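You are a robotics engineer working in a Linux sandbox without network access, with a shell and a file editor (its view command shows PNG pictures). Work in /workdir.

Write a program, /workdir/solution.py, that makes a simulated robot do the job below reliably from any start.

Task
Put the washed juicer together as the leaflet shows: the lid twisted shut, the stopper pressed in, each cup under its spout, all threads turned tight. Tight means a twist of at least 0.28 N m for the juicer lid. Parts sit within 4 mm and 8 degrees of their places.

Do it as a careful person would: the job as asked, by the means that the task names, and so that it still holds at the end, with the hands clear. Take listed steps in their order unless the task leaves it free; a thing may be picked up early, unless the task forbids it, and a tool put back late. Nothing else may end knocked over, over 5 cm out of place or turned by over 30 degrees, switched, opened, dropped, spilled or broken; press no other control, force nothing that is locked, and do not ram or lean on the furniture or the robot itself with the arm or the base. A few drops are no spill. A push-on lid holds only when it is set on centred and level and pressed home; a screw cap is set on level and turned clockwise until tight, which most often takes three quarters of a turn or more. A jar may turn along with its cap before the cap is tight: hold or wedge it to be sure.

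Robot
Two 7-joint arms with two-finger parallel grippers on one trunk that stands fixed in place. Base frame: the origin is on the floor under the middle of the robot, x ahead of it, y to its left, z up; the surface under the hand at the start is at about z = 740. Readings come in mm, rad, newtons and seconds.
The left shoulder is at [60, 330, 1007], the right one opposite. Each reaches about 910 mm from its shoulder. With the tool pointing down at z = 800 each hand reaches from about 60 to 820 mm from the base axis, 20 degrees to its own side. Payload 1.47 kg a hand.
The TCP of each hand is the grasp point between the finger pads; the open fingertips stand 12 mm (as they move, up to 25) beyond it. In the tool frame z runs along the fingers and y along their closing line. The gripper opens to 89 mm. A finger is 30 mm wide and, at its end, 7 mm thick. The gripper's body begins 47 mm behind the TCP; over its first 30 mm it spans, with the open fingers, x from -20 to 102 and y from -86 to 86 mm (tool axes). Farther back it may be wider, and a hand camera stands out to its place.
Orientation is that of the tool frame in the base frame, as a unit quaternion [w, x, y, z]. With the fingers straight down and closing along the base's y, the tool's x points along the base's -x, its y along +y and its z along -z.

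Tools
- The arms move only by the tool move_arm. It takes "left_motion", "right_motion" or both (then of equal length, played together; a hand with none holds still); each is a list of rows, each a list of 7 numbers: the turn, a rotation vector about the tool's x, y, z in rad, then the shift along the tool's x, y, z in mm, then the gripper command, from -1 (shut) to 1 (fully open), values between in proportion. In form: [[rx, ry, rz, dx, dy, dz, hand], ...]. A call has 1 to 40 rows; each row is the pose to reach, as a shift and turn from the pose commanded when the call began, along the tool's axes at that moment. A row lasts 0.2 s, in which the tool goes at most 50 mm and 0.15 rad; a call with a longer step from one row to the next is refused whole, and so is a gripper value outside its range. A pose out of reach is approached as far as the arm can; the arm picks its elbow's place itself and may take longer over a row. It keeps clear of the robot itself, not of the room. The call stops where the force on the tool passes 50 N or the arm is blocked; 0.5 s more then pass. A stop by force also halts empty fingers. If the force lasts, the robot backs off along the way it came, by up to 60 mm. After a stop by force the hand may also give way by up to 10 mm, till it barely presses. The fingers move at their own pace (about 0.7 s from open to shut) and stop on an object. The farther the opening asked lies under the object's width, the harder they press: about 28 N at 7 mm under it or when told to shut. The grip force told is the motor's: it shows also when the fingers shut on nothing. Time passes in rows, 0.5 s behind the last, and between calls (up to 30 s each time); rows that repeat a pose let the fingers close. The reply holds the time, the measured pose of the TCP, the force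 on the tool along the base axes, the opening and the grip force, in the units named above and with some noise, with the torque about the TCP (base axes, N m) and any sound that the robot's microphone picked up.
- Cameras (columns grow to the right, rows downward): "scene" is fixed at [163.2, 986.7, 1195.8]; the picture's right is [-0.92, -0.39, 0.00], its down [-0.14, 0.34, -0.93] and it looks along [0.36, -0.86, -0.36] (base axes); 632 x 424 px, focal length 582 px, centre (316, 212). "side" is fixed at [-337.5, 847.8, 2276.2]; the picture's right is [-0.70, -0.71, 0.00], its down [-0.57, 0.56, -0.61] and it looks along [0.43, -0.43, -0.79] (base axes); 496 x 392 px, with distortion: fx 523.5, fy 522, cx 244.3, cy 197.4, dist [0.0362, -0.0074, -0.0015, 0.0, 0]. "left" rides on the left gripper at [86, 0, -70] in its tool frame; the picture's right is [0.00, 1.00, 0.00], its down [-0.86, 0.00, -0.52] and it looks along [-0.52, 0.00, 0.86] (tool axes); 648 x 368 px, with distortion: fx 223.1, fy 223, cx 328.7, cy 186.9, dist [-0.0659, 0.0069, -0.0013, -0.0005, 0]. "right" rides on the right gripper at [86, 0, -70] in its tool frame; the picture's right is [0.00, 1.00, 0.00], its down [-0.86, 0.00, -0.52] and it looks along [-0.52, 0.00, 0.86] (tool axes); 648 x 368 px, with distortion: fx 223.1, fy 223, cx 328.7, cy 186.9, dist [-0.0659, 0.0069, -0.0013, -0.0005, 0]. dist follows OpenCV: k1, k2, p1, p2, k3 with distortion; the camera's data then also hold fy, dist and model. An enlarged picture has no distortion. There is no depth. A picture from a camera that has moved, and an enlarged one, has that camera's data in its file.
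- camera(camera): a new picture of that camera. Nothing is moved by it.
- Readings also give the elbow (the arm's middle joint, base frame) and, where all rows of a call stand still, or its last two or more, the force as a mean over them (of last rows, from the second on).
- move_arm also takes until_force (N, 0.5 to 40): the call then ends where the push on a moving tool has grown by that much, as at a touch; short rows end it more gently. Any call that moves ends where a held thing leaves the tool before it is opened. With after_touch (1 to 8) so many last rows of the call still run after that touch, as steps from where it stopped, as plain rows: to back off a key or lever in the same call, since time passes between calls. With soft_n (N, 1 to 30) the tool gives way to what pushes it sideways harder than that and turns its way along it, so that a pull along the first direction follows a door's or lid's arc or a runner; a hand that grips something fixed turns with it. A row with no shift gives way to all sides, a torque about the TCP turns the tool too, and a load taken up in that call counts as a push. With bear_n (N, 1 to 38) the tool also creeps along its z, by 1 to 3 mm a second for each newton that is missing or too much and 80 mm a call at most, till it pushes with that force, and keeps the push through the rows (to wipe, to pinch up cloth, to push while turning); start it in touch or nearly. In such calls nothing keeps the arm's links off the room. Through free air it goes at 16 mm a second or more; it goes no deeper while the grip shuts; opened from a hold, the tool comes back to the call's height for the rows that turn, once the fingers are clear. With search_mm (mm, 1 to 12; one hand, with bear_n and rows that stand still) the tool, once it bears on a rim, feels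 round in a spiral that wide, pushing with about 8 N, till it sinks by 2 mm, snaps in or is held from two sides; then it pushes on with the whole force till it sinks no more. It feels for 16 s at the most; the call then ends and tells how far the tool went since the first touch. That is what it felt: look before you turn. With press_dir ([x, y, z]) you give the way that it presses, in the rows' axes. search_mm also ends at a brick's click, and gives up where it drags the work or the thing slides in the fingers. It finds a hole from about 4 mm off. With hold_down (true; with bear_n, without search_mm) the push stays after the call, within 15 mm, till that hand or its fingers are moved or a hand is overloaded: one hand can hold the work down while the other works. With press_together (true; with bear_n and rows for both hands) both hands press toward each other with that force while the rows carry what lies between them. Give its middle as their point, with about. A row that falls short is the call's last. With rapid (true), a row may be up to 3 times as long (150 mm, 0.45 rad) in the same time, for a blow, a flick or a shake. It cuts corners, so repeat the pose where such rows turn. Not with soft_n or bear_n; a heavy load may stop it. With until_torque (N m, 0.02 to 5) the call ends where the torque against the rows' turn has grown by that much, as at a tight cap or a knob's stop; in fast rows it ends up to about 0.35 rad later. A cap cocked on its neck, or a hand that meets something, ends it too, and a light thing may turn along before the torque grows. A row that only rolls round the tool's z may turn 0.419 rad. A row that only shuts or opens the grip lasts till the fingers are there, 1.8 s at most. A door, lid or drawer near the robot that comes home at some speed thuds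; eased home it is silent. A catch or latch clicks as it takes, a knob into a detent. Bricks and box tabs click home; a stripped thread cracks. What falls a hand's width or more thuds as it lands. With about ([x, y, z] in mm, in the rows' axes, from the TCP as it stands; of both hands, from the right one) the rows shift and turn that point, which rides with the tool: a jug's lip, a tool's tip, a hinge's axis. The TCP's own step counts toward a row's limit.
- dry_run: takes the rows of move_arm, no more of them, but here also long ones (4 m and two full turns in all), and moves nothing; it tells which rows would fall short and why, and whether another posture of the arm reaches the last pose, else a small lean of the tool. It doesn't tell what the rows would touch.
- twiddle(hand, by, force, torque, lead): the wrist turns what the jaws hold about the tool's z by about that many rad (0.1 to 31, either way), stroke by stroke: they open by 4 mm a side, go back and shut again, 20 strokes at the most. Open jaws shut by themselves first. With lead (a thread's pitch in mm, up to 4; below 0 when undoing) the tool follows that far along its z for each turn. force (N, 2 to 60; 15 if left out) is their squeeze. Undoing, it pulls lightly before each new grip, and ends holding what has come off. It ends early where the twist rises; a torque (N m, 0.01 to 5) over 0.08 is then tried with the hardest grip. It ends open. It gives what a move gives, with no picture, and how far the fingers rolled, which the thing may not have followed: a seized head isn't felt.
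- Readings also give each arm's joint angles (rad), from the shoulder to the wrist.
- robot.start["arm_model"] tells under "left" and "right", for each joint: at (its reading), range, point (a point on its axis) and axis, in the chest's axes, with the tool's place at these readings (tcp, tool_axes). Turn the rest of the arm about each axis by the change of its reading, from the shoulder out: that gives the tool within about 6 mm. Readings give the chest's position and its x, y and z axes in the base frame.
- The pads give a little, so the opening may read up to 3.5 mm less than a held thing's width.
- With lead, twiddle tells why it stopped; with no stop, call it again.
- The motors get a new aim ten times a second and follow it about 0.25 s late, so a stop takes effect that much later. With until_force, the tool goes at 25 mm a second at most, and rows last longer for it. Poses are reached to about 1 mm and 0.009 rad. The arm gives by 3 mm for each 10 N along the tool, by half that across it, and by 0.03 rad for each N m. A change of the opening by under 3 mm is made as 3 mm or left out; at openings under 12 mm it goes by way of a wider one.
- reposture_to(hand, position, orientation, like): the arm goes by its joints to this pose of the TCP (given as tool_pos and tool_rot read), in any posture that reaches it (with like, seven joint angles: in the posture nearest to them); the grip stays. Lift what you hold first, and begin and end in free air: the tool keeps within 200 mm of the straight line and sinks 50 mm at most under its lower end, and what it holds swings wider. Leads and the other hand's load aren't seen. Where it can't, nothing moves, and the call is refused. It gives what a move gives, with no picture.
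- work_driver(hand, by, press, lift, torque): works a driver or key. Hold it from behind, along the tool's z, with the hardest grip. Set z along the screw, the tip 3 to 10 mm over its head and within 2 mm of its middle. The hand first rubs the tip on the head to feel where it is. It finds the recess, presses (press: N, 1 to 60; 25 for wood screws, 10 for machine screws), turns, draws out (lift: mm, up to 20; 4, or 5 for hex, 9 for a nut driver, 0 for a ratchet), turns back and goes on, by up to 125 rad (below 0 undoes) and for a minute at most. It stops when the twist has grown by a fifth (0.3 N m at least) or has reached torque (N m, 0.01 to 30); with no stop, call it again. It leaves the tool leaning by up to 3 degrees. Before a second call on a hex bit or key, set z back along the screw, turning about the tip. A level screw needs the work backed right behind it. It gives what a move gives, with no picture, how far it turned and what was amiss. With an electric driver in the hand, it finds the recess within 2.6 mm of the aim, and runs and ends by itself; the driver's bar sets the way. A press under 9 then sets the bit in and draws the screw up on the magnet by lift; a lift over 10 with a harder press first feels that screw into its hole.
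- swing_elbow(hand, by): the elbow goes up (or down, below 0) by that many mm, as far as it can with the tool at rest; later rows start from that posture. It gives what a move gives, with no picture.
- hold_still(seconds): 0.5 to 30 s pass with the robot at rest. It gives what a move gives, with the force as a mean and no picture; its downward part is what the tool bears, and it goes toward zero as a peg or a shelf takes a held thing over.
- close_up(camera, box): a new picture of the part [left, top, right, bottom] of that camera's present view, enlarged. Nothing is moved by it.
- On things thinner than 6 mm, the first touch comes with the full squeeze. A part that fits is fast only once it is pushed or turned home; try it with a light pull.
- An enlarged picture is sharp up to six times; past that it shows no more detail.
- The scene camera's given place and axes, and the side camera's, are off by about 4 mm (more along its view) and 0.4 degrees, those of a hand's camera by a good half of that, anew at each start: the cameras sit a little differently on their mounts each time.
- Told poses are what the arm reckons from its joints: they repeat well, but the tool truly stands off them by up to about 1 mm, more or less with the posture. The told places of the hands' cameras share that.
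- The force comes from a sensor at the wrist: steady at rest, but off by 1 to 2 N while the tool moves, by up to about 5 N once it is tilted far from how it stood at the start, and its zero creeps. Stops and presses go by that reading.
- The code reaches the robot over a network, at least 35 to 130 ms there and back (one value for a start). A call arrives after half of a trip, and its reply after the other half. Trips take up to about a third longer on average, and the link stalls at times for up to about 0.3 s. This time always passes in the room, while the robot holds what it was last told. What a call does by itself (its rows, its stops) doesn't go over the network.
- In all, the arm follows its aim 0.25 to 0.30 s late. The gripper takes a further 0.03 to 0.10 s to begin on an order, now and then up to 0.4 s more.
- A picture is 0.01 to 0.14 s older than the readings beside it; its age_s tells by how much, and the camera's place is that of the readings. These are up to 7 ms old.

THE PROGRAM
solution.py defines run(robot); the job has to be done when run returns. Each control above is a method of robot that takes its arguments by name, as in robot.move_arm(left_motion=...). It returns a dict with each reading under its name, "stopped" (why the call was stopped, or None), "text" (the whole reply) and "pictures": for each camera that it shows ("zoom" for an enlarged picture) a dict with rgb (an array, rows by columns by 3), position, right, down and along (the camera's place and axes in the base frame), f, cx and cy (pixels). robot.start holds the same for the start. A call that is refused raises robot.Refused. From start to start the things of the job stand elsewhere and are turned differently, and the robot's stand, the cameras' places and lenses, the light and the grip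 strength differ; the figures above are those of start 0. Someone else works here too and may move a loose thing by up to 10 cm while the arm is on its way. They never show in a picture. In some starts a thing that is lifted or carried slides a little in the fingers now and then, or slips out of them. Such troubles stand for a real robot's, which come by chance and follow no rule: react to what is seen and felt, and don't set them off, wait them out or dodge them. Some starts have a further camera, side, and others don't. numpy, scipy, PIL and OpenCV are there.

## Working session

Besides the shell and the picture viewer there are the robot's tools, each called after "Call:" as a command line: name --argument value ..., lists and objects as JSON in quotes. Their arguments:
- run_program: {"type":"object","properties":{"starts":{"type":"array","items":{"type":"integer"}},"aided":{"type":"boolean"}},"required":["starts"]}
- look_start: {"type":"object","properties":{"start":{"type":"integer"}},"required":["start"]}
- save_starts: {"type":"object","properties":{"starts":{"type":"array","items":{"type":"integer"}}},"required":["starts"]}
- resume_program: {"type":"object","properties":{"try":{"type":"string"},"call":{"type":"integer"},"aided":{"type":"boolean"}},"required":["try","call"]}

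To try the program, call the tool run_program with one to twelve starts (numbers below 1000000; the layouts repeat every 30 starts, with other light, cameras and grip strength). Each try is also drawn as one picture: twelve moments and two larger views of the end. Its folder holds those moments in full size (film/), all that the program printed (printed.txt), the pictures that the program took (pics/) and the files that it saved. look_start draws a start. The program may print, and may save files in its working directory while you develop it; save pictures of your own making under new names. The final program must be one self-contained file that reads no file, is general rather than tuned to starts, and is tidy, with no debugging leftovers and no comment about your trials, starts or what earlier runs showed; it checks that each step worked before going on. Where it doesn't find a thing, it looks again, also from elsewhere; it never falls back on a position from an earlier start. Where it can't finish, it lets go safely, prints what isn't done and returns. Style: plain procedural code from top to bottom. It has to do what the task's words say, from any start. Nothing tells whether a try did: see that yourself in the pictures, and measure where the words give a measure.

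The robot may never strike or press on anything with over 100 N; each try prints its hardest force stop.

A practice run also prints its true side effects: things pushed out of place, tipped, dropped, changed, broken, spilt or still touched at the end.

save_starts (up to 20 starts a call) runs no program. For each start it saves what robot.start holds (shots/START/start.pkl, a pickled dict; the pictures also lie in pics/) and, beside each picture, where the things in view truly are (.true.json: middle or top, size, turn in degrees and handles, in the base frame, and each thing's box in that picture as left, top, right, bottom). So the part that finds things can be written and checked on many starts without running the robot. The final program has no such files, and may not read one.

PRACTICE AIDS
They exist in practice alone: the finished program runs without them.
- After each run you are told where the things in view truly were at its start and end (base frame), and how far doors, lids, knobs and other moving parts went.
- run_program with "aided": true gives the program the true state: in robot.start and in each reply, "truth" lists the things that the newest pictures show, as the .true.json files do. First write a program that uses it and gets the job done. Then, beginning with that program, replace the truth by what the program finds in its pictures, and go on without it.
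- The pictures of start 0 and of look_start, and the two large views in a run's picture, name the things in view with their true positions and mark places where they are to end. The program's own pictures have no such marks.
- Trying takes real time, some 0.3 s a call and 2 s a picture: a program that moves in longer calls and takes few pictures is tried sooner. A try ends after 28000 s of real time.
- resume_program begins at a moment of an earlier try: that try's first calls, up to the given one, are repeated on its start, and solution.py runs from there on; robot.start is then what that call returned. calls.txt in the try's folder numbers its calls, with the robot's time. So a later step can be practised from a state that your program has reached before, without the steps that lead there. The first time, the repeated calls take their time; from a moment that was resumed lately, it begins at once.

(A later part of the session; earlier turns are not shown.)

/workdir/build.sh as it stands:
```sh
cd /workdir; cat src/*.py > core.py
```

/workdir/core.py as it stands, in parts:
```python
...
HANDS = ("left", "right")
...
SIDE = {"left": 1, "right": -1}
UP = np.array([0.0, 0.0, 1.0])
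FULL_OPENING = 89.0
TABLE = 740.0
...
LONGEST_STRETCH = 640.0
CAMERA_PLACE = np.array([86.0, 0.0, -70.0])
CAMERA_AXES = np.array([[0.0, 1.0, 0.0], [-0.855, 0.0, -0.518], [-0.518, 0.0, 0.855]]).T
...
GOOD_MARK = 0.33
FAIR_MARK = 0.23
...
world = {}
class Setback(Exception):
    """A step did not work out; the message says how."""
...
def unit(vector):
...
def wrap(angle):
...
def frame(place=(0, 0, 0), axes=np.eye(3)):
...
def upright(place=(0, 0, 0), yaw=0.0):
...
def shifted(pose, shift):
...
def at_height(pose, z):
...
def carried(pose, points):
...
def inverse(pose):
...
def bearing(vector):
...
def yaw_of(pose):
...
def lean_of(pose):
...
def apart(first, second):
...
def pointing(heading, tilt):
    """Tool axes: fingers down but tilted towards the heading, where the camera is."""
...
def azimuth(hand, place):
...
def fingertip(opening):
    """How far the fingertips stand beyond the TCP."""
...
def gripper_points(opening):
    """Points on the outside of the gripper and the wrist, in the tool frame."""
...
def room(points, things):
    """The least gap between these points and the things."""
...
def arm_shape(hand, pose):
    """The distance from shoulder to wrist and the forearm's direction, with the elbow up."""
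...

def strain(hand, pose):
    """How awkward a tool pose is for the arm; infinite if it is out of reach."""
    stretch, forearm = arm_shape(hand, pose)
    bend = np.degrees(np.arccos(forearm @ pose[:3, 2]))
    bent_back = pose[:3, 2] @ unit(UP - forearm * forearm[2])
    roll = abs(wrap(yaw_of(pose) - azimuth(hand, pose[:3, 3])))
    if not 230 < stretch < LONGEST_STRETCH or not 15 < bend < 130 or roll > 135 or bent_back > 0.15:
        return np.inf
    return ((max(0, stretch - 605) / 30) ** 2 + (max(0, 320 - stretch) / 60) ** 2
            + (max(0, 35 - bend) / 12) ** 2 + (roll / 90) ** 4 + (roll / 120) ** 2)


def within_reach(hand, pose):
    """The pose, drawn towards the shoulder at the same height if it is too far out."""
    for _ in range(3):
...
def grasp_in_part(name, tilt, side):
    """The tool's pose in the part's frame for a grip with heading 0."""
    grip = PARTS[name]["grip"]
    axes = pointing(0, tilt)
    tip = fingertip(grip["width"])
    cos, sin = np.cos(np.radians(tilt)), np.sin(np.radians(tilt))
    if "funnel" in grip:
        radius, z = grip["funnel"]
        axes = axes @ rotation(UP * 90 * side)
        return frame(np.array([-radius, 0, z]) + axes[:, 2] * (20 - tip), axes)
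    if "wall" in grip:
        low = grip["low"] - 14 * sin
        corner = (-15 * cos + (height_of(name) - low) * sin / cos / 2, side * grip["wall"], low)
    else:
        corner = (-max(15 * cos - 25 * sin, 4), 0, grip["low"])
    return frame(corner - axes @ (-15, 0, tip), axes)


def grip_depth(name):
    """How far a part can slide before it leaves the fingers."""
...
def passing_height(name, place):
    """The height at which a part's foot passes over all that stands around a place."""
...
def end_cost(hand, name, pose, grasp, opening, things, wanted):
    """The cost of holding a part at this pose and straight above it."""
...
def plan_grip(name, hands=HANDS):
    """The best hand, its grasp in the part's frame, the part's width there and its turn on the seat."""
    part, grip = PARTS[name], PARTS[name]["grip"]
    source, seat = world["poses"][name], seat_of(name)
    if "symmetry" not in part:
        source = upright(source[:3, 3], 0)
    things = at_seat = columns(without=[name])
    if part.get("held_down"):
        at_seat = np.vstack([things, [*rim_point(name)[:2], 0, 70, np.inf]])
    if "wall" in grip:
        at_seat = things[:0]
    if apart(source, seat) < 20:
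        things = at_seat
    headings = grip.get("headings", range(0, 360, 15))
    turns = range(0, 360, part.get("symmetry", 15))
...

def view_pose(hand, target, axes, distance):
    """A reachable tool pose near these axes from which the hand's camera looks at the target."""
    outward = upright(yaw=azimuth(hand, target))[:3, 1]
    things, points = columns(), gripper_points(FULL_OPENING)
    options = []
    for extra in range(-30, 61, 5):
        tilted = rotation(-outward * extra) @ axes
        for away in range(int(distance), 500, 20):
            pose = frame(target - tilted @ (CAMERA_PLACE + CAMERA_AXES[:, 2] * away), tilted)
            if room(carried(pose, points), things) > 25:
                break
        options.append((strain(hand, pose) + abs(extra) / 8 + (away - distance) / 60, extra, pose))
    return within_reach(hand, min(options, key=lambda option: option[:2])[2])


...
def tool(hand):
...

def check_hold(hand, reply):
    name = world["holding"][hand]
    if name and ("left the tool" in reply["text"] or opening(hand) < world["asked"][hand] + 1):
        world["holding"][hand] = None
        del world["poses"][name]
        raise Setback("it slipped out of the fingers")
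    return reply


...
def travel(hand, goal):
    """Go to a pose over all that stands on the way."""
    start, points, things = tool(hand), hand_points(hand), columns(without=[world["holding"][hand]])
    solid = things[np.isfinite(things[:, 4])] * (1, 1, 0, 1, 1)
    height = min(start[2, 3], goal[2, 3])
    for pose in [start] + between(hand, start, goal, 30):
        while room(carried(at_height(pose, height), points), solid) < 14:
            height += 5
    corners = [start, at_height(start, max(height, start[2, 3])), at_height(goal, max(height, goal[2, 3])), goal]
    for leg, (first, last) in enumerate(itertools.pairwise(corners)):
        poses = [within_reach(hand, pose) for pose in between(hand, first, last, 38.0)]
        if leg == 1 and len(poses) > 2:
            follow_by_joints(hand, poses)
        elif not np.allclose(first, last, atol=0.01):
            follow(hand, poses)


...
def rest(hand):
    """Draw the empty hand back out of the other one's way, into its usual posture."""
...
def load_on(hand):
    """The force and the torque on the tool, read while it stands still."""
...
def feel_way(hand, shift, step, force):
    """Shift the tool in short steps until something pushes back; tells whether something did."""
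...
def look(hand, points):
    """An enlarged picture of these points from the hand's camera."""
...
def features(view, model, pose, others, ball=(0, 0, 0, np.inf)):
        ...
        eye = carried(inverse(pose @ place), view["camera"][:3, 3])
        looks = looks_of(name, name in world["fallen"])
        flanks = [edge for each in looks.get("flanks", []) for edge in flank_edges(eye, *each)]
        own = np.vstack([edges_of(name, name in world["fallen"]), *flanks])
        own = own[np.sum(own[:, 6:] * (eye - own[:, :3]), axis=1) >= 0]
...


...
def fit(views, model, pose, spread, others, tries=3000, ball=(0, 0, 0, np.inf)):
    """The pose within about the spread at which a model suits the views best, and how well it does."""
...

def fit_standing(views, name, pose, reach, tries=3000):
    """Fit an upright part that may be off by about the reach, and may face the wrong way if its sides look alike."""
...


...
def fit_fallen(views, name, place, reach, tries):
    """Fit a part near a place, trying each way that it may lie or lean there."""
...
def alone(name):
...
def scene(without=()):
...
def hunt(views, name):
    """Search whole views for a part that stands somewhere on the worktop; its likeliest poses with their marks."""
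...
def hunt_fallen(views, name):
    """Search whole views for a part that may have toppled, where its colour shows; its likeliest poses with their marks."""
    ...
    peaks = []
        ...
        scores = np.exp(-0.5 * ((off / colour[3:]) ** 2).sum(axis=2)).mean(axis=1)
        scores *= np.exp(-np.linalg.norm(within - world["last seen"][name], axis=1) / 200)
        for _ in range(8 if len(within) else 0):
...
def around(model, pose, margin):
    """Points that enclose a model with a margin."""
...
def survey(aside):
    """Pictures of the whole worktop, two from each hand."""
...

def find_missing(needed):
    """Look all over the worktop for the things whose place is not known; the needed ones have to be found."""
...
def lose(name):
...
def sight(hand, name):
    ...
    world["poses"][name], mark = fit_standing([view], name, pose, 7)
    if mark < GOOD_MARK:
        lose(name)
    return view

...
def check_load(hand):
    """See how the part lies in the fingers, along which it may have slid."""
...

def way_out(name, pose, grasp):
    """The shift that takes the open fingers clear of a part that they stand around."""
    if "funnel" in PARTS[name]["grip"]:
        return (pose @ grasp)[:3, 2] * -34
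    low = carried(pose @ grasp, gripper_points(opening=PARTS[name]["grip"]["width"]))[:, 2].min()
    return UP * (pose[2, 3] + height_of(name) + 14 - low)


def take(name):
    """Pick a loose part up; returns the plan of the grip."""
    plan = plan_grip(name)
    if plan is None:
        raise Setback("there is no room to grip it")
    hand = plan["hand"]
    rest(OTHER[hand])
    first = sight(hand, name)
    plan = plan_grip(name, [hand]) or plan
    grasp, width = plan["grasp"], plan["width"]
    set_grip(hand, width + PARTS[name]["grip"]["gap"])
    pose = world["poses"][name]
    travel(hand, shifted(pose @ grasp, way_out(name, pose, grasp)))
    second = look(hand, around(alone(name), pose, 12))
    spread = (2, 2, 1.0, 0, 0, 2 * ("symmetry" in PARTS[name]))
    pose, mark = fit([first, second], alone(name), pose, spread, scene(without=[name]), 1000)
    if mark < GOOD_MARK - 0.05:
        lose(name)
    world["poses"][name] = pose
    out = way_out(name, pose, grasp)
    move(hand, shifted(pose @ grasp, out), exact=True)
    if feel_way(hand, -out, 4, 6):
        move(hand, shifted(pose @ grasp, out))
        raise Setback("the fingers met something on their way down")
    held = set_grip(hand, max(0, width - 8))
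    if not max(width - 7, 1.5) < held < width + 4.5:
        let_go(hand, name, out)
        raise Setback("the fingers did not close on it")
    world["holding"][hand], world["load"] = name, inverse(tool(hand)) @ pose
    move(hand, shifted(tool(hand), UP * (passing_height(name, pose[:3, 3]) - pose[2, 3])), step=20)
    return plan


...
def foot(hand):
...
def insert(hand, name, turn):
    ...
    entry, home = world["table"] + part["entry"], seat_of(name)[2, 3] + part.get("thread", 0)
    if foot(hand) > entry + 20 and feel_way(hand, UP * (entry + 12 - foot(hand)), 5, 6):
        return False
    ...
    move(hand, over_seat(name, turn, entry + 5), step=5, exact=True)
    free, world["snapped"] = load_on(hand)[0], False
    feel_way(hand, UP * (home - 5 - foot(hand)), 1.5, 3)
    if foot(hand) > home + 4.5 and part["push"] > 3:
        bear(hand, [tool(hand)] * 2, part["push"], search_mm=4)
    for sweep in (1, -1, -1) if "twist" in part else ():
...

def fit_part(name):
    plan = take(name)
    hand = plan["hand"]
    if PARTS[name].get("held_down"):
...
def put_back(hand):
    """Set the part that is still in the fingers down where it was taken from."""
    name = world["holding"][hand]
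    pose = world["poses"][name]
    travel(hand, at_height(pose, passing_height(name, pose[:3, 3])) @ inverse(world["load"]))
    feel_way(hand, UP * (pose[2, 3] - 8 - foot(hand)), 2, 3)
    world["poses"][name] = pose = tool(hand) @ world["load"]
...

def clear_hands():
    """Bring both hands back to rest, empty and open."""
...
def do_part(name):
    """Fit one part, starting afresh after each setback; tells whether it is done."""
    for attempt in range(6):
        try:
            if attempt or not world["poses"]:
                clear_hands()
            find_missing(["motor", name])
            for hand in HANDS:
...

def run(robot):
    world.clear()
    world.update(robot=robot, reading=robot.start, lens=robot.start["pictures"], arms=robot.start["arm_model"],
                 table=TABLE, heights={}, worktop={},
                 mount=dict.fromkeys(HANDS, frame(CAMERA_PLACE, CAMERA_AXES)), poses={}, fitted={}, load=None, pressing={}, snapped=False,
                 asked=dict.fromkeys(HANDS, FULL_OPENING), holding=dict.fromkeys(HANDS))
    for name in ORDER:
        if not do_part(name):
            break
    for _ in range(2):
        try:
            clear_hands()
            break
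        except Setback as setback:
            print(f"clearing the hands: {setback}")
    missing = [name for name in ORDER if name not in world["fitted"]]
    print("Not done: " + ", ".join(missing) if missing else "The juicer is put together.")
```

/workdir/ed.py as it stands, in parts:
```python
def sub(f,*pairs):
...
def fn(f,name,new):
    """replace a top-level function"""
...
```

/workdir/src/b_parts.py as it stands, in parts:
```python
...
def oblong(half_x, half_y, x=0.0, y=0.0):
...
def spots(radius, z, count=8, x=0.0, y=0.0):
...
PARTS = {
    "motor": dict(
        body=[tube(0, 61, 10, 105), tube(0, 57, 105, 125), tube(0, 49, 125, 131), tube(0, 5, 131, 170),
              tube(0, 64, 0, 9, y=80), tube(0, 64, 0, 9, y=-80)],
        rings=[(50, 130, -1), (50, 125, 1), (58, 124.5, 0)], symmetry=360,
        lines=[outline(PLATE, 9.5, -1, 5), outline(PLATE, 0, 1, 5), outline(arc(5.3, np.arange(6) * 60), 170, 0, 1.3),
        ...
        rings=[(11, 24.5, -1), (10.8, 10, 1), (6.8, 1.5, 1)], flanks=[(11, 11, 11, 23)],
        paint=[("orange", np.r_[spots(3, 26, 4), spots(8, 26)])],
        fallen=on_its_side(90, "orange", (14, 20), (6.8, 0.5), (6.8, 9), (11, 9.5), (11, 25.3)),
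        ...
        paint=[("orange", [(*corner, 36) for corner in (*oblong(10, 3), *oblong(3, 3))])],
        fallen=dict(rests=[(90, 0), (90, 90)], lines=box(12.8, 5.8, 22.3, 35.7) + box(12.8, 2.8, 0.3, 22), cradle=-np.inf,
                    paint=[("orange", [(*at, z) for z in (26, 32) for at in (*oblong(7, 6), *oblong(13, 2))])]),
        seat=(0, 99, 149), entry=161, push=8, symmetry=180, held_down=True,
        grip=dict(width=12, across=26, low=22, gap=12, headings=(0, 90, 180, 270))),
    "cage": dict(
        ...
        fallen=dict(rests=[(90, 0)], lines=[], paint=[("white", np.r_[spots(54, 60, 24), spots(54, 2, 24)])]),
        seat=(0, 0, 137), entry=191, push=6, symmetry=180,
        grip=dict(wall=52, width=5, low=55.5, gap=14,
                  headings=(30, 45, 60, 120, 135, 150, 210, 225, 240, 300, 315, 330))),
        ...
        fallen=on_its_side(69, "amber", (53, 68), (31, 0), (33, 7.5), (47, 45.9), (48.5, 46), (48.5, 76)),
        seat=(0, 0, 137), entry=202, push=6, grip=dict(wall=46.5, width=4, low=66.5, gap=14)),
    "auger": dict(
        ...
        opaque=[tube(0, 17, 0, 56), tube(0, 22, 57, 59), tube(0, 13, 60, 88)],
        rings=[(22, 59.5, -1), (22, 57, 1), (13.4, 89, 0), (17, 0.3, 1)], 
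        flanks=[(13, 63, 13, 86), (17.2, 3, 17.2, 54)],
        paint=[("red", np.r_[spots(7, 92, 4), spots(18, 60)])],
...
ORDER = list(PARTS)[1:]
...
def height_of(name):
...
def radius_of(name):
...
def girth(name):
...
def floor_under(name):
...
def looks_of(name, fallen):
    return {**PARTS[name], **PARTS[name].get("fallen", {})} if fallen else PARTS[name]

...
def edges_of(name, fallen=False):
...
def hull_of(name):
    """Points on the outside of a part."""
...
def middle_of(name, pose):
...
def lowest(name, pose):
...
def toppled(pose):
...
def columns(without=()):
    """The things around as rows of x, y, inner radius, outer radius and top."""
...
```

Call:
run_program --starts '[30,31,32,33]'

```text
start 30: the program ran to its end; ended at 940 s after 724 calls; force stops 0; side effects: none; picture: runs/027_start30/film.png
truly, at the start (base frame, mm): juicer motor middle [506.0, 110.0, 825.0], turned -96.0 degrees; black pulp cup middle [330.0, 325.0, 794.0], turned -90.0 degrees; white juice cup middle [336.0, -300.0, 794.0], turned -90.0 degrees; juicing bowl middle [542.0, 417.0, 777.0], turned -90.0 degrees; orange shaft seal middle [456.0, -105.0, 748.0], turned -90.0 degrees; white wiper cage middle [558.0, -132.0, 776.0], turned -90.0 degrees; juicer strainer middle [561.0, -280.0, 782.0], turned -90.0 degrees; brown auger middle [428.0, 347.0, 784.0], turned -90.0 degrees; black hopper middle [355.0, -130.0, 765.0], turned -90.0 degrees; red pusher middle [440.0, -300.0, 790.0], turned -90.0 degrees; orange pulp gate middle [413.0, -227.0, 762.0], turned -90.0 degrees; juicer lid middle [360.0, 480.0, 798.0], turned -90.0 degrees; orange juice stopper middle [446.0, -170.0, 757.0], turned -90.0 degrees; green tray middle [458.0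, -205.0, 748.0], turned -90.0 degrees
truly, at the end (base frame, mm): juicer motor middle [506.0, 110.0, 825.0], turned -96.0 degrees; black pulp cup middle [519.0, 213.0, 800.0], turned 98.0 degrees; white juice cup middle [495.0, 6.0, 800.0], turned -54.0 degrees; juicing bowl middle [507.0, 109.0, 898.0], turned -98.0 degrees; orange shaft seal middle [507.0, 109.0, 881.0], turned -53.0 degrees; white wiper cage middle [507.0, 110.0, 909.0], turned -96.0 degrees; juicer strainer middle [508.0, 110.0, 915.0], turned -66.0 degrees; brown auger middle [507.0, 110.0, 927.0], turned -94.0 degrees; black hopper middle [506.0, 110.0, 1034.0], turned -92.0 degrees; red pusher middle [506.0, 110.0, 1024.0], turned -66.0 degrees; orange pulp gate middle [521.0, 208.0, 907.0], turned -98.0 degrees; juicer lid middle [507.0, 109.0, 975.0], turned 32.0 degrees; orange juice stopper middle [493.0, 12.0, 905.0], turned -85.0 degrees; tea towel middle [50.0, -575.0, 999.0], its own corners [[266.0, -569.0, 847.0], [-153.0, -563.0, 833.0], [-162.0, -582.0, 852.0], [245.0, -591.0, 835.0]], 6% lying open; blue tray middle [450.0, 417.0, 746.0], turned -90.0 degrees
white cup: the white cup is not where it was
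bowl: it slipped out of the fingers
The juicer is put together.

start 31: the program ran to its end; ended at 880 s after 673 calls; force stops 0; side effects: none; picture: runs/027_start31/film.png
truly, at the start (base frame, mm): juicer motor middle [652.0, 21.0, 825.0], turned -93.0 degrees; black pulp cup middle [488.0, 233.0, 794.0], turned -90.0 degrees; white juice cup middle [486.0, -400.0, 794.0], turned -90.0 degrees; juicing bowl middle [700.0, 325.0, 777.0], turned -90.0 degrees; orange shaft seal middle [606.0, -205.0, 748.0], turned -90.0 degrees; white wiper cage middle [708.0, -232.0, 776.0], turned -90.0 degrees; juicer strainer middle [711.0, -380.0, 782.0], turned -90.0 degrees; brown auger middle [586.0, 255.0, 784.0], turned -90.0 degrees; black hopper middle [505.0, -230.0, 765.0], turned -90.0 degrees; red pusher middle [590.0, -400.0, 790.0], turned -90.0 degrees; orange pulp gate middle [563.0, -327.0, 762.0], turned -90.0 degrees; juicer lid middle [518.0, 388.0, 798.0], turned -90.0 degrees; orange juice stopper middle [596.0, -270.0, 757.0], turned -90.0 degrees; blue tray middle [608.0, 325.0, 746.0], turned -90.0 degrees
truly, at the end (base frame, mm): juicer motor middle [652.0, 21.0, 825.0], turned -93.0 degrees; black pulp cup middle [657.0, 126.0, 800.0], turned -135.0 degrees; white juice cup middle [647.0, -84.0, 800.0], turned -18.0 degrees; juicing bowl middle [653.0, 20.0, 898.0], turned -94.0 degrees; orange shaft seal middle [652.0, 21.0, 881.0], turned -78.0 degrees; white wiper cage middle [653.0, 20.0, 909.0], turned -92.0 degrees; juicer strainer middle [654.0, 19.0, 915.0], turned -19.0 degrees; brown auger middle [653.0, 21.0, 927.0], turned -92.0 degrees; black hopper middle [652.0, 21.0, 1034.0], turned -48.0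 degrees; red pusher middle [653.0, 22.0, 1024.0], turned -4.0 degrees; orange pulp gate middle [660.0, 119.0, 907.0], turned -94.0 degrees; juicer lid middle [653.0, 20.0, 975.0], turned 97.0 degrees; orange juice stopper middle [645.0, -77.0, 905.0], turned -64.0 degrees; tea towel middle [200.0, -675.0, 999.0], its own corners [[416.0, -669.0, 847.0], [-3.0, -663.0, 833.0], [-12.0, -682.0, 852.0], [395.0, -691.0, 835.0]], 6% lying open
black cup: the black cup is not where it was
The juicer is put together.

start 32: the program ran to its end; ended at 927 s after 665 calls; force stops 0; side effects: none; picture: runs/027_start32/film.png
truly, at the start (base frame, mm): juicer motor middle [549.0, 118.0, 825.0], turned -88.0 degrees; black pulp cup middle [388.0, 333.0, 794.0], turned -90.0 degrees; white juice cup middle [386.0, -300.0, 794.0], turned -90.0 degrees; juicing bowl middle [600.0, 425.0, 777.0], turned -90.0 degrees; orange shaft seal middle [506.0, -105.0, 748.0], turned -90.0 degrees; white wiper cage middle [608.0, -132.0, 776.0], turned -90.0 degrees; juicer strainer middle [611.0, -280.0, 782.0], turned -90.0 degrees; brown auger middle [486.0, 355.0, 784.0], turned -90.0 degrees; black hopper middle [405.0, -130.0, 765.0], turned -90.0 degrees; red pusher middle [490.0, -300.0, 790.0], turned -90.0 degrees; orange pulp gate middle [463.0, -227.0, 762.0], turned -90.0 degrees; juicer lid middle [418.0, 488.0, 798.0], turned -90.0 degrees; orange juice stopper middle [496.0, -170.0, 757.0], turned -90.0 degrees; green tray middle [508.0, -205.0, 748.0], turned -90.0 degrees; blue tray middle [508.0, 425.0, 746.0], turned -90.0 degrees
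truly, at the end (base frame, mm): juicer motor middle [550.0, 118.0, 825.0], turned -88.0 degrees; black pulp cup middle [547.0, 223.0, 800.0], turned -148.0 degrees; white juice cup middle [554.0, 15.0, 800.0], turned -28.0 degrees; juicing bowl middle [551.0, 118.0, 898.0], turned -90.0 degrees; orange shaft seal middle [550.0, 118.0, 881.0], turned -45.0 degrees; white wiper cage middle [550.0, 118.0, 909.0], turned -88.0 degrees; juicer strainer middle [551.0, 118.0, 915.0], turned -14.0 degrees; brown auger middle [550.0, 119.0, 927.0], turned -87.0 degrees; black hopper middle [550.0, 119.0, 1034.0], turned -59.0 degrees; red pusher middle [551.0, 119.0, 1024.0], turned -87.0 degrees; orange pulp gate middle [550.0, 217.0, 907.0], turned -89.0 degrees; juicer lid middle [551.0, 118.0, 975.0], turned 40.0 degrees; orange juice stopper middle [551.0, 20.0, 905.0], turned -72.0 degrees; tea towel middle [100.0, -575.0, 999.0], its own corners [[316.0, -569.0, 847.0], [-103.0, -563.0, 833.0], [-112.0, -582.0, 852.0], [295.0, -591.0, 835.0]], 6% lying open
The juicer is put together.

start 33: the program ran to its end; ended at 923 s after 693 calls; force stops 0; side effects: none; picture: runs/027_start33/film.png
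truly, at the start (base frame, mm): juicer motor middle [544.0, 48.0, 825.0], turned -87.0 degrees; black pulp cup middle [397.0, 277.0, 794.0], turned -87.0 degrees; white juice cup middle [386.0, -350.0, 794.0], turned -90.0 degrees; juicing bowl middle [604.0, 380.0, 777.0], turned -87.0 degrees; orange shaft seal middle [506.0, -155.0, 748.0], turned -90.0 degrees; white wiper cage middle [608.0, -182.0, 776.0], turned -90.0 degrees; juicer strainer middle [611.0, -330.0, 782.0], turned -90.0 degrees; brown auger middle [494.0, 304.0, 784.0], turned -87.0 degrees; black hopper middle [405.0, -180.0, 765.0], turned -90.0 degrees; red pusher middle [490.0, -350.0, 790.0], turned -90.0 degrees; orange pulp gate middle [463.0, -277.0, 762.0], turned -90.0 degrees; juicer lid middle [419.0, 433.0, 798.0], turned -87.0 degrees; orange juice stopper middle [496.0, -220.0, 757.0], turned -90.0 degrees; green tray middle [508.0, -255.0, 748.0], turned -90.0 degrees
truly, at the end (base frame, mm): juicer motor middle [544.0, 48.0, 825.0], turned -87.0 degrees; black pulp cup middle [539.0, 152.0, 800.0], turned -129.0 degrees; white juice cup middle [550.0, -55.0, 800.0], turned -36.0 degrees; juicing bowl middle [544.0, 48.0, 898.0], turned -89.0 degrees; orange shaft seal middle [544.0, 48.0, 881.0], turned -62.0 degrees; white wiper cage middle [544.0, 48.0, 909.0], turned -87.0 degrees; juicer strainer middle [544.0, 48.0, 915.0], turned -44.0 degrees; brown auger middle [545.0, 48.0, 927.0], turned -87.0 degrees; black hopper middle [545.0, 48.0, 1034.0], turned -74.0 degrees; red pusher middle [545.0, 49.0, 1024.0], turned -101.0 degrees; orange pulp gate middle [542.0, 147.0, 907.0], turned -88.0 degrees; juicer lid middle [544.0, 48.0, 975.0], turned 60.0 degrees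; orange juice stopper middle [547.0, -50.0, 905.0], turned -71.0 degrees; tea towel middle [100.0, -625.0, 999.0], its own corners [[316.0, -619.0, 847.0], [-103.0, -613.0, 833.0], [-112.0, -632.0, 852.0], [295.0, -641.0, 835.0]], 6% lying open
white cup: the white cup is not where it was
The juicer is put together.
```

View /workdir/runs/027_start30/film.png

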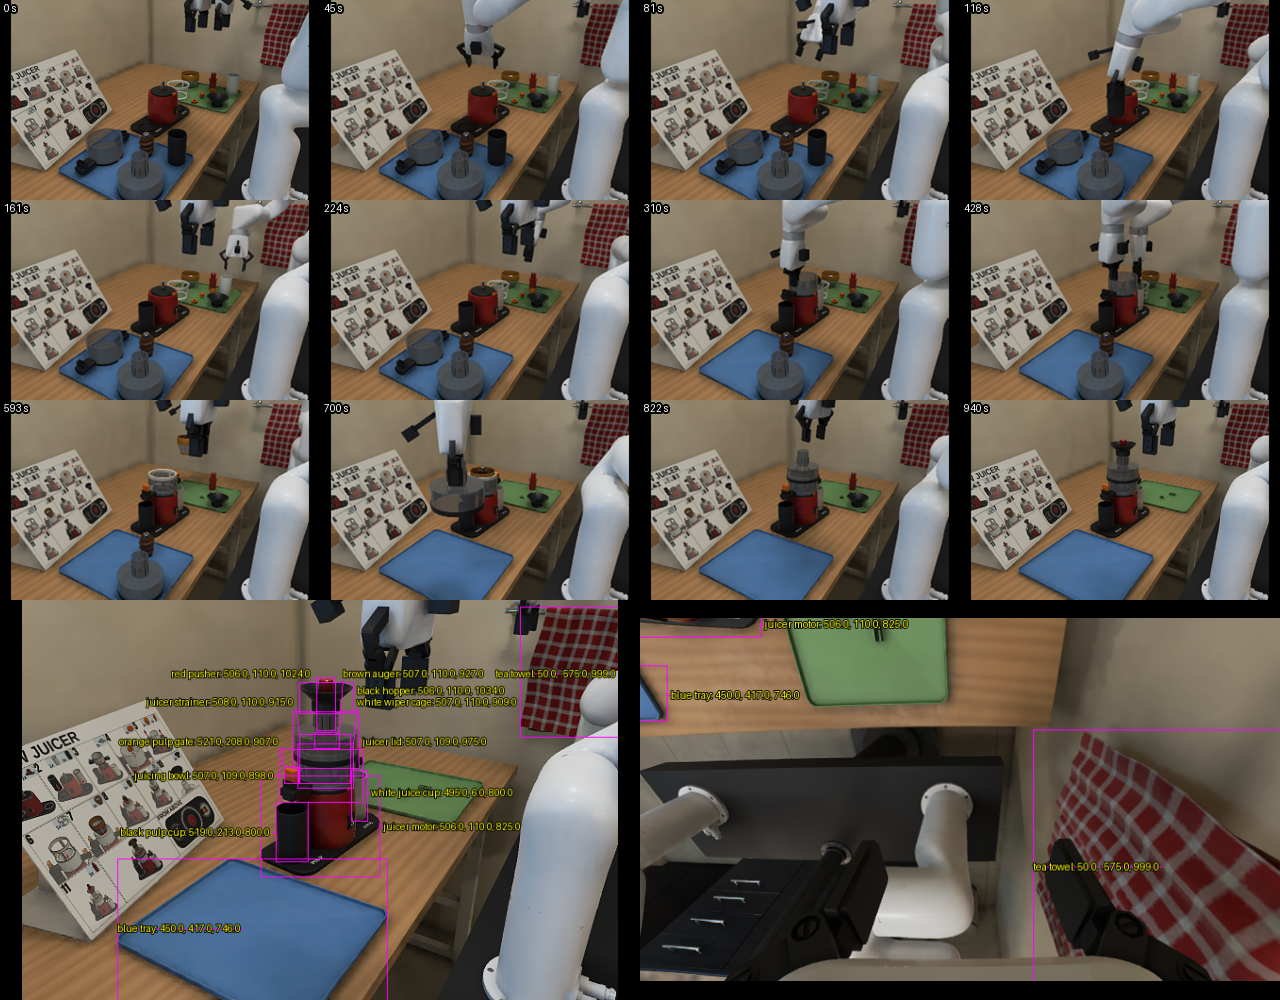

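```bash
cd /workdir && cat vt.py truthlib.py show.py; cat runs/024_start{0,12,16}/printed.txt | cut -c1-150
```

```text
import pickle,glob,numpy as np,cv2,tools,core as C,time
from PIL import Image
np.set_printoptions(precision=2,suppress=True,linewidth=190)
def logs(pat='runs/01[34]_*'):
    return {f.split('/')[-2]:pickle.load(open(f,'rb')) for f in sorted(glob.glob('/workdir/'+pat+'/log.pkl'))}
from scipy.spatial.transform import Rotation as Rot
NOM=C.frame(C.CAMERA_PLACE,C.CAMERA_AXES)
def view(l,mount=None,fromtool=True):
    C.world['mount']={l['hand']:NOM if mount is None else NOM@mount}
    r={}
    for h in C.HANDS:
        T=l['tool'][h]; x,y,z,w=Rot.from_matrix(T[:3,:3]).as_quat(); r[h+'_tool_pos']=T[:3,3]; r[h+'_tool_rot']=[w,x,y,z]; r[h+'_opening']=l['opening'][h]
    C.world['reading']=r
    v=C.make_view(l["hand"],l["pic"],l.get("dist",200)); v['rgb']=l['pic']['rgb'].astype(np.float32)
    return v
def six(T): return np.r_[T[:3,3],Rot.from_matrix(T[:3,:3]).as_rotvec(degrees=True)]
def overlay(v,model,pose,others={},gain=1.5,txt=None):
    rgb=v['rgb'] if 'rgb' in v else np.clip(v['image']**2-6,0,255)
    im=np.clip(255*(rgb/255.)**(1/gain),0,255).astype(np.uint8).copy()
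    e,p=C.features(v,model,pose,others)
    if len(e):
        aim,w=C.match_edges(v,e,pose,0.8); ok=np.abs(w).sum(1)>0
        for u,o in zip(C.project(v,e[:,:3],pose),ok):
            a,b=int(round(u[0])),int(round(u[1])); im[b:b+2,a:a+2]=(0,255,0) if o else (255,0,255)
    if txt: cv2.putText(im,txt,(3,14),0,0.5,(255,255,0),1)
    return im
def setup(log):
    C.world['table']=740.
    C.world['worktop']={h:C.worktop_colour([view(l) for l in log if l['tag']=='survey' and l['hand']==h]) for h in C.HANDS}
def rectv(v,T,z,xr,yr,s,gain=1.8,step=10,cyl=None):
    xs=np.arange(xr[0],xr[1],1/s); ys=np.arange(yr[1],yr[0],-1/s)
    X,Y=np.meshgrid(xs,ys)
    if cyl: P=np.dstack([cyl*np.cos(X/cyl),cyl*np.sin(X/cyl),Y])
    else: P=np.dstack([X,Y,0*X+z])
    im=C.sample(v['rgb'],C.project(v,P,T))
    im=np.clip(255*(im/255)**(1/gain),0,255).astype(np.uint8).copy(); ov=im.copy()
    for x in range(int(np.ceil(xr[0]/step))*step,int(xr[1]),step):
        a=int(round((x-xr[0])*s)); cv2.line(ov,(a,0),(a,len(ys)),(255,255,255),1); cv2.putText(im,str(x),(a+1,10),0,0.33,(255,255,0),1)
    for y in range(int(np.ceil(yr[0]/step))*step,int(yr[1]),step):
        b=int(round((yr[1]-y)*s)); cv2.line(ov,(0,b),(len(xs),b),(255,255,255),1); cv2.putText(im,str(y),(1,b-2),0,0.33,(255,255,0),1)
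    return cv2.addWeighted(im,0.8,ov,0.2,0)
def get(L,MM,k,tag,n):
    P,log=L[k]; l=[l for l in log if l['tag']==tag][0]; M,off=MM[k,l['hand']]
    return view(l,M,True),C.shifted(P[n],off)
def runlog(r):
    d=glob.glob('/workdir/runs/*'+r)[0]; D=pickle.load(open(d+'/log.pkl','rb')); return D
def lview(D,i):
    l=D['log'][i]; v=view(l,C.inverse(NOM)@l['mount']); C.world['worktop']=D['worktop']; C.world['table']=D['table']; v['id']=i; return v
import json,glob,numpy as np
NAMES={'juicer motor':'motor','black pulp cup':'black cup','white juice cup':'white cup','juicing bowl':'bowl','orange shaft seal':'seal','white wiper cage':'cage','juicer strainer':'strainer','brown auger':'auger','black hopper':'hopper','red pusher':'pusher','orange pulp gate':'gate','juicer lid':'lid','orange juice stopper':'stopper'}
def poses(things):
    import core as C
    return {NAMES[t['name']]:C.upright([*t['centre'][:2],t['foot_top_z'][0] if t['tilt']==0 else t['centre'][2]-C.height_of(NAMES[t['name']])/2],t['yaw']+90) for t in things if t['name'] in NAMES}
def layout(s):
    T={}
    for f in glob.glob(f'/workdir/shots/{s}/pics/*.true.json'):
        for t in json.load(open(f))['things']: T[t['name']]=t
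    return poses(T.values())
from vt import *
import sys
ims=[]
for a in sys.argv[1:]:
    if 'start' in a: D=runlog(a); continue
    if a[0]=='v': ims.append(overlay(lview(D,int(a[1:])),C.alone('seal'),np.eye(4),txt=a)); continue
    f=D['fits'][int(a)]; v=lview(D,f['ids'][-1])
    e,p=C.features(v,f['model'],f['F'],f['others'],*f['a'][1:2]); s,c=C.likeness(v,e,p,f['F'][None],.8)
    ims.append(overlay(v,f['model'],f['F'],f['others'],txt=f"#{a} {f['who']} m{f['mark']:.2f} s{s[0]:.2f} c{c[0]:.2f} n{len(e)}"))
tools.grid(ims,3 if len(ims)>4 else 2,'m.png')
pusher release tilt 20 foot 888 -> [(array([-73.5,  38.6,  21. ]), 'tilt', 85)]
hopper release tilt 12 foot 850 -> [(array([10.1, -2.3, 33. ]), 'tilt', 61)]
lid release tilt 0 foot 834 -> [(array([-0.3, -1.7, 54. ]), 'tilt', 0)]
auger release tilt 12 foot 885 -> [(array([ 4.4, 76.4, 23. ]), 'tilt', 85)]
strainer release tilt 6 foot 888 -> [(array([ -0. , -15.6,  38. ]), 'tilt', 0)]
cage release tilt 6 foot 830 -> [(array([  7.8, -26.5,  32. ]), 'tilt', 0)]
gate release tilt 12 foot 881 -> [(array([-28.4,   9.6,  12. ]), 'tilt', 110)]
stopper release tilt 6 foot 833 -> [(array([ 14.6, -30.9,  13. ]), 'tilt', 180)]
seal release tilt 0 foot 841 -> [(array([-0.7,  0.5,  4. ]), 'tilt', 0)]
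bowl release tilt 20 foot 893 -> [(array([-27.7,  35.5,  35. ]), 'tilt', 2)]
white cup release tilt 12 foot 834 -> [(array([  4.8, -10.1,  50. ]), 'tilt', 0)]
black cup release tilt 0 foot 835 -> [(array([-0.2,  0.5, 50. ]), 'tilt', 0)]
Not done: pusher, hopper, lid, auger, strainer, cage, gate, stopper, seal, bowl, white cup, black cup
pusher release tilt 12 foot 891 -> [(array([ 107.9, -161.5,   17. ]), 'tilt', 85)]
hopper release tilt 12 foot 863 -> [(array([-21.1,  40.6,  26. ]), 'tilt', 11)]
lid release tilt 12 foot 861 -> [(array([-0.4, 13.2, 58. ]), 'tilt', 4)]
auger release tilt 12 foot 837 -> [(array([-51.3, -40.7,  26. ]), 'tilt', 80)]
strainer release tilt 0 foot 833 -> [(array([ -3.9, -19.8,  38. ]), 'tilt', 0)]
cage release tilt 20 foot 896 -> [(array([-64.9,  58.9,  41. ]), 'tilt', 3)]
gate release tilt 6 foot 867 -> [(array([-38.8,  16.2,  13. ]), 'tilt', 90)]
stopper release tilt 12 foot 862 -> [(array([  7.2, -26.2,  11. ]), 'tilt', 90)]
seal the seal is not where it was
bowl release tilt 12 foot 848 -> [(array([-1.6, 28.4, 35. ]), 'tilt', 2)]
white cup release tilt 0 foot 847 -> [(array([ 0.7, -0.7, 50. ]), 'tilt', 0)]
black cup release tilt 0 foot 862 -> [(array([ 171.5,  926.9, -715. ]), 'tilt', 90)]
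Not done: pusher, hopper, lid, auger, strainer, cage, gate, stopper, seal, bowl, white cup, black cup
pusher release tilt 20 foot 883 -> [(array([65.7, 49.7, 21. ]), 'tilt', 85)]
hopper release tilt 0 foot 899 -> [(array([-29.7,  41.8,  26. ]), 'tilt', 12)]
lid release tilt 6 foot 882 -> [(array([ 4.5, -7.4, 54. ]), 'tilt', 0)]
auger release tilt 20 foot 899 -> [(array([-73.5,  23.7,  24. ]), 'tilt', 87)]
strainer release tilt 20 foot 856 -> [(array([26.3, -2.7, 41. ]), 'tilt', 69)]
cage release tilt 0 foot 866 -> [(array([  6.7, -25.8,  32. ]), 'tilt', 0)]
gate release tilt 12 foot 898 -> [(array([  1. , -36.1,   6. ]), 'tilt', 90)]
stopper release tilt 12 foot 834 -> [(array([-53.3, -10.4,  11. ]), 'tilt', 90)]
seal release tilt 12 foot 890 -> [(array([-7.3, -5.3,  4. ]), 'tilt', 0)]
bowl release tilt 20 foot 900 -> [(array([16.4, -4.6, 37. ]), 'tilt', 4)]
white cup release tilt 20 foot 894 -> [(array([25.1, -2. , 50. ]), 'tilt', 0)]
black cup release tilt 6 foot 848 -> [(array([ 18.5, -83.1,  31. ]), 'tilt', 98)]
Not done: pusher, hopper, lid, auger, strainer, cage, gate, stopper, seal, bowl, white cup, black cup
```

```bash
cd /workdir && cat > e3.py <<'EOF'
from ed import *
# parts: deeper grips, rims that stop the fingers
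sub('b','grip=dict(width=12, across=26, low=22,','grip=dict(width=12, across=26, low=17,',
 'seat=(0, 0, 137), entry=191, push=6, symmetry=180,\n        grip=dict(wall=52, width=5, low=55.5,','seat=(0, 0, 137), entry=191, push=6, symmetry=180, nested=True,\n        grip=dict(wall=52, width=5, low=47,',
 'entry=202, push=6, grip=dict(wall=46.5, width=4, low=66.5,','entry=202, push=6, nested=True, grip=dict(wall=46.5, width=4, low=58,',
 ', cradle=-np.inf,\n',',\n',
 "(17, 0.3, 1)], \n","(17, 0.3, 1)],\n",
 'paint=[("orange", np.r_[spots(3, 26, 4), spots(8, 26)])],','paint=[("orange", np.r_[spots(3, 26, 4), spots(8, 26)])], cradle=0,',
 'return {**PARTS[name], **PARTS[name].get("fallen", {})} if fallen','return {**PARTS[name], "cradle": -np.inf, **PARTS[name].get("fallen", {})} if fallen')
sub('e','''        looks = looks_of(name, name in world["fallen"])''','''        looks = looks_of(name, toppled(pose @ place))''',
 'edges_of(name, name in world["fallen"])','edges_of(name, toppled(pose @ place))')
fn('e','fit_standing','''
def leeway(name, pose, reach):
    """The spread of a loose part's pose; one that stands flat only moves over the floor."""
    turn = (1 + reach / 2) * ("symmetry" in PARTS[name])
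    return (reach, reach, 1.0, 0, 0, turn) if lean_of(pose) < 1 else (*[1 + reach / 3] * 3, 2, 2, turn)


def fit_loose(views, name, pose, reach, tries=3000):
    """Fit a part that may be off by about the reach, and may face the wrong way if its sides look alike."""
    found = [fit(views, alone(name), pose @ upright(yaw=yaw), leeway(name, pose, reach), scene(without=[name]), tries)
             for yaw in PARTS[name].get("alike", [0])]
    return max(found, key=lambda each: each[1])
''')
sub('e','fit_standing','fit_loose'); sub('f','fit_standing','fit_loose')
sub('e','''scores *= np.exp(-np.linalg.norm(within - world["last seen"][name], axis=1) / 200)''',
 '''scores *= np.exp(-np.linalg.norm(within - world["last seen"].get(name, within), axis=1) / 200)''')
fn('c','strain','''
def strain(hand, pose):
    """How awkward a tool pose is for the arm; infinite if it is out of reach or swings the wrist out to a wall."""
    stretch, forearm = arm_shape(hand, pose)
    bend = np.degrees(np.arccos(forearm @ pose[:3, 2]))
    bent_back = pose[:3, 2] @ unit(UP - forearm * forearm[2])
    roll = abs(wrap(yaw_of(pose) - azimuth(hand, pose[:3, 3])))
    tip, flange = SIDE[hand] * pose[1, 3], SIDE[hand] * (pose[1, 3] - 247 * pose[1, 2])
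    if not (230 < stretch < LONGEST_STRETCH and 15 < bend < 130 and roll < 135 and bent_back < 0.15
            and flange < max(tip, 330) + 60 and pose[0, 2] > -0.5):
        return np.inf
    return ((max(0, stretch - 605) / 30) ** 2 + (max(0, 320 - stretch) / 60) ** 2
            + (max(0, 35 - bend) / 12) ** 2 + (roll / 90) ** 4 + (roll / 120) ** 2)
''')
sub('c','''        low = grip["low"] - 14 * sin
        corner = (-15 * cos + (height_of(name) - low) * sin / cos / 2, side * grip["wall"], low)
    else:
        corner = (-max(15 * cos - 25 * sin, 4), 0, grip["low"])
''','''        depth = grip_depth(name) + 6 * sin
        back, ahead = depth * sin / cos, cos * min(30, depth / max(sin, 0.01))
        corner = ((back - ahead) / 2, side * grip["wall"], height_of(name) - depth)
    else:
        corner = (max(min(25 * sin - 15 * cos, -4), 12 - 30 * cos), 0, grip["low"])
''','''        source = upright(source[:3, 3], 0)
''','''        source = source @ upright(yaw=-yaw_of(source))
''')
sub('g','spread = (2, 2, 1.0, 0, 0, 2 * ("symmetry" in PARTS[name]))\n    pose, mark = fit([first, second], alone(name), pose, spread,','pose, mark = fit([first, second], alone(name), pose, leeway(name, pose, 2),')
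fn('g','way_out','')
sub('c','def view_pose(','''def way_out(name, pose, grasp):
    """The shift that takes the open fingers clear of a part that they stand around."""
    grip = PARTS[name]["grip"]
    if "funnel" in grip:
        return (pose @ grasp)[:3, 2] * -34
    way = UP if toppled(pose) and "wall" not in grip else pose[:3, 2]
    fingers = carried(pose @ grasp, gripper_points(grip["width"]))
    return way * ((carried(pose, hull_of(name)) @ way).max() + 14 - (fingers @ way).min())


def lying_grasps(name, pose):
    """The ways to grip a toppled part, each with the part's width there and its slant against the part's axis."""
    grip = PARTS[name]["grip"]
    down = bearing(-pose[2, :3])
    if "wall" in grip or "funnel" in grip:
        ways = itertools.product(grip.get("headings", range(0, 360, 15)), grip.get("tilts", range(0, 61, 10)), (1, -1))
    else:
        ways = [(round(down / 90) * 90 if "across" in grip else down, slant, 1) for slant in range(30, 91, 5)]
    for heading, slant, side in ways:
        width = grip["across"] if "across" in grip and heading % 180 == 90 else grip["width"]
        grasp = upright(yaw=heading) @ grasp_in_part(name, slant, side)
        tips = carried(pose @ grasp, np.c_[oblong(15, width / 2 + 7), np.full(4, fingertip(width))])
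        sunk = max(0, lowest(name, pose) + 2 - tips[:, 2].min())
        deeper = min(sunk * np.tan(np.radians(slant)), grip.get("low", 4) - 4)
        for flip in (0, 180):
            yield shifted(grasp, pose[2, :3] * sunk - UP * deeper) @ upright(yaw=flip), width, slant


def plan_righting(name, hands=HANDS):
    """The best hand and grasp for a toppled part, and its pose on a free place: upright, or else lying handier."""
    source, things = world["poses"][name], columns(without=[name])
    homes = [home for other, home in world["homes"].items() if "cradle" not in PARTS[other]
             and girth(other) >= girth(name) and room(carried(home, hull_of(name)), things) > 8]
    lying = shifted(source, -middle_of(name, source) * (1, 1, 0) - UP * lowest(name, source))
    rests = [(0, home @ upright(yaw=turn)) for home in homes for turn in range(0, 360, 15)]
    rests += [(25, upright(home[:3, 3], top - bearing(lying[:3, 2])) @ lying) for home in homes for top in (-100, 100)]

    def cost_at(hand, pose, grasp, opening):
        points, cost = gripper_points(opening), strain(hand, pose @ grasp)
        if cost == np.inf or carried(pose @ grasp, points[points[:, 2] < -40])[:, 2].min() < world["table"] + 18:
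            return np.inf
        outside = shifted(pose, way_out(name, pose, grasp))
        return sum(end_cost(hand, name, each, grasp, opening, things, 10) for each in (pose, outside)) / 2

    best = (np.inf, None)
    for hand, (grasp, width, slant) in itertools.product(hands, lying_grasps(name, source)):
        opening = width + PARTS[name]["grip"]["gap"]
        taking = cost_at(hand, source, grasp, opening) + ((slant - 45) / 15) ** 2
        for extra, rest_pose in rests if taking < best[0] else ():
            cost = taking + extra + apart(source, rest_pose) / 200
            if cost < best[0] and (toppled(rest_pose) or slant < 70):
                cost += cost_at(hand, rest_pose, grasp, opening)
                if cost < best[0]:
                    best = (cost, dict(hand=hand, grasp=grasp, width=width, rest=rest_pose, cost=cost, slant=slant))
    return best[1]


def view_pose(''')
sub('d','''        world["holding"][hand] = None
        del world["poses"][name]
        raise Setback("it slipped out of the fingers")''','''        world["holding"][hand], world["poses"][name] = None, tool(hand) @ world["load"]
        lose(name, "slipped out of the fingers")''',
'''def check_hold(''','''def lose(name, how="is not where it was"):
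    world["last seen"][name] = middle_of(name, world["poses"].pop(name))
    raise Setback(f"the {name} {how}")


def check_hold(''',
'''    solid = things[np.isfinite(things[:, 4])] * (1, 1, 0, 1, 1)
''','''    solid = np.vstack([things[np.isfinite(things[:, 4])] * (1, 1, 0, 1, 1), (0, 0, 0, 2000, world["table"] + 8)])
''')
fn('f','lose','')
fn('f','find_missing','''
def vacant(name, pose):
    """Whether no known thing stands where this part seems to be."""
    return all(np.linalg.norm((middle_of(name, pose) - middle_of(other, place))[:2]) > 0.75 * (girth(name) + girth(other))
               for other, place in scene().items())


def examine(name, place):
    """Look closely, from two sides, at a part near this place that may stand, lean or lie; gives its pose and mark."""
    hand, views = HANDS[int(place[1] < 0)], []
    size = np.hypot(height_of(name) / 2, radius_of(name))
    for aside, tilt in ((-35, 10), (35, 35)):
        travel(hand, view_pose(hand, place, pointing(azimuth(hand, place) + aside, tilt), 130 + size))
        views.append(look(hand, place + np.r_[np.eye(3), -np.eye(3)] * (size + 22)))
    rest(hand)
    pose, mark = fit_fallen(views, name, place, 4 + size / 12, 1500)
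    if lean_of(pose) < 2.5 and not toppled(pose):
        pose = upright(middle_of(name, pose) - UP * height_of(name) / 2, yaw_of(pose))
    return pose, mark


def find_stray(views, name):
    """Find a part that has fallen or was moved, by a close look at the likeliest places in these views."""
    guesses = sorted(hunt(views, name) + hunt_fallen(views, name), key=lambda each: -each[1])
    places, best = [], (None, FAIR_MARK)
    for guess, _ in guesses:
        place = middle_of(name, guess)
        if vacant(name, guess) and all(np.linalg.norm(place - other) > 12 for other in places):
            places.append(place)
            best = max(best, examine(name, place), key=lambda each: each[1])
        if best[1] > GOOD_MARK + 0.05 or len(places) == 4:
            break
    if best[0] is not None:
        world["poses"][name] = best[0]


def find_missing(name):
    """Look all over the worktop for the things whose place is not known; the motor and this part have to be found."""
    for aside in (0, -90, 60):
        missing = [each for each in PARTS if each not in world["poses"]]
        if not missing:
            return
        views = survey(aside)
        standing = [each for each in missing if each == "motor" or each not in world["last seen"]]
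        found = [(mark, each, pose) for each in standing for pose, mark in hunt(views, each)]
        for mark, each, pose in sorted(found, key=lambda entry: -entry[0]):
            if mark > GOOD_MARK + 0.05 and each not in world["poses"] and vacant(each, pose):
                world["poses"][each] = world["homes"][each] = at_height(pose, floor_under(each))
        if name not in world["poses"] and "motor" in world["poses"]:
            find_stray(views, name)
    for each in ("motor", name):
        if each not in world["poses"]:
            raise Setback(f"the {each} was not found")
''')
sub('f','''    if mark < GOOD_MARK:
        lose(name)
    return view''','''    if mark < (FAIR_MARK if toppled(pose) else GOOD_MARK):
        lose(name)
    return view''')
sub('g','''def take(name):
    """Pick a loose part up; returns the plan of the grip."""
    plan = plan_grip(name)''','''def take(name, planner):
    """Pick a loose part up; returns the planner's plan of the grip."""
    plan = planner(name)''','plan = plan_grip(name, [hand]) or plan','plan = planner(name, [hand]) or plan',
'if mark < GOOD_MARK - 0.05:','if mark < (FAIR_MARK if toppled(pose) else GOOD_MARK) - 0.05:',
'''    if feel_way(hand, -out, 4, 6):
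''','''    if feel_way(hand, -out, 4, 6) and apart(tool(hand), pose @ grasp) > 5 * toppled(pose):
''',
'UP * (passing_height(name, pose[:3, 3]) - pose[2, 3])), step=20)','UP * (passing_height(name, pose[:3, 3]) - lowest(name, pose))), step=20)',
'''    if foot(hand) > entry + 20 and''','''    if foot(hand) > entry + 20 and''',
'''    free, world["snapped"] = load_on(hand)[0], False
''','''    free, world["snapped"] = load_on(hand)[0], False
    if part.get("nested"):
        home = max(home, entry + foot(hand) - carried(tool(hand), gripper_points(opening(hand)))[:, 2].min())
''',
'''def fit_part(name):
    plan = take(name)
''','''def fit_part(name):
    plan = take(name, plan_grip)
''',
'''def clear_hands():''','''def stand_up(name):
    """Pick a toppled part up and set it down on a free place, upright if the arm can turn it that far."""
    plan = take(name, plan_righting)
    hand, pose = plan["hand"], plan["rest"]
    world["poses"][name] = pose
    travel(hand, shifted(pose, UP * (passing_height(name, pose[:3, 3]) - lowest(name, pose))) @ plan["grasp"])
    if not toppled(pose):
        check_load(hand)
    put_back(hand)
    lose(name, "had toppled and was set down anew")


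def clear_hands():''',
'''    """Set the part that is still in the fingers down where it was taken from."""''','''    """Set the part that is still in the fingers down where it was to stand."""''',
'''    travel(hand, at_height(pose, passing_height(name, pose[:3, 3])) @ inverse(world["load"]))
    feel_way(hand, UP * (pose[2, 3] - 8''','''    travel(hand, shifted(pose, UP * (passing_height(name, pose[:3, 3]) - lowest(name, pose))) @ inverse(world["load"]))
    feel_way(hand, UP * (pose[2, 3] - 8''',
'range(6):\n        try:','range(8):\n        try:',
'find_missing(["motor", name])','find_missing(name)',
'''            fit_part(name)
''','''            if toppled(world["poses"][name]):
                stand_up(name)
            fit_part(name)
''')
fn('g','run','''
def run(robot):
    world.clear()
    world.update({"robot": robot, "reading": robot.start, "lens": robot.start["pictures"], "arms": robot.start["arm_model"],
                  "mount": dict.fromkeys(HANDS, frame(CAMERA_PLACE, CAMERA_AXES)), "worktop": {}, "heights": {}, "table": TABLE,
                  "poses": {}, "homes": {}, "last seen": {}, "fitted": {}, "snapped": False,
                  "asked": dict.fromkeys(HANDS, FULL_OPENING), "holding": dict.fromkeys(HANDS), "load": None, "pressing": {}})
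    for name in ORDER:
        if not do_part(name):
            break
    for _ in range(2):
        try:
            clear_hands()
            break
        except Setback as setback:
            print(f"clearing the hands: {setback}")
    missing = [name for name in ORDER if name not in world["fitted"]]
    print("Not done: " + ", ".join(missing) if missing else "The juicer is put together.")
''')
EOF
cp -r src src_tmp && python e3.py && sh build.sh && python -c "import core" && cat tplan.py | head -40; ls shots | wc -l
```

```text
import core as C, numpy as np, time, sys
from truthlib import *
for s in range(30):
    P=layout(s)
    if len(P)<13: print(s,'missing',set(C.PARTS)-set(P))
    C.world.update(poses=P,fitted={},table=740.)
    out=[];t=time.time()
    for n in C.ORDER:
        if n not in P: P[n]=C.seat_of(n); C.world['fitted'][n]=C.frame(C.PARTS[n]['seat']); continue
        g=C.plan_grip(n)
        if g is None: out.append(n[:4]+' NONE')
        else:
            a=P[n]@g['grasp']; b=C.seat_of(n)@C.upright(yaw=g['turn'])@g['grasp']
            out.append('%s %s%d %d>%d c%.0f'%(n[:3],g['hand'][0].upper(),round(C.lean_of(a)),C.yaw_of(a),C.yaw_of(b),g['cost']))
        C.world['fitted'][n]=C.frame(C.PARTS[n]['seat'])
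    print(s,'|'.join(out),'%.0fs'%(time.time()-t))
30
```

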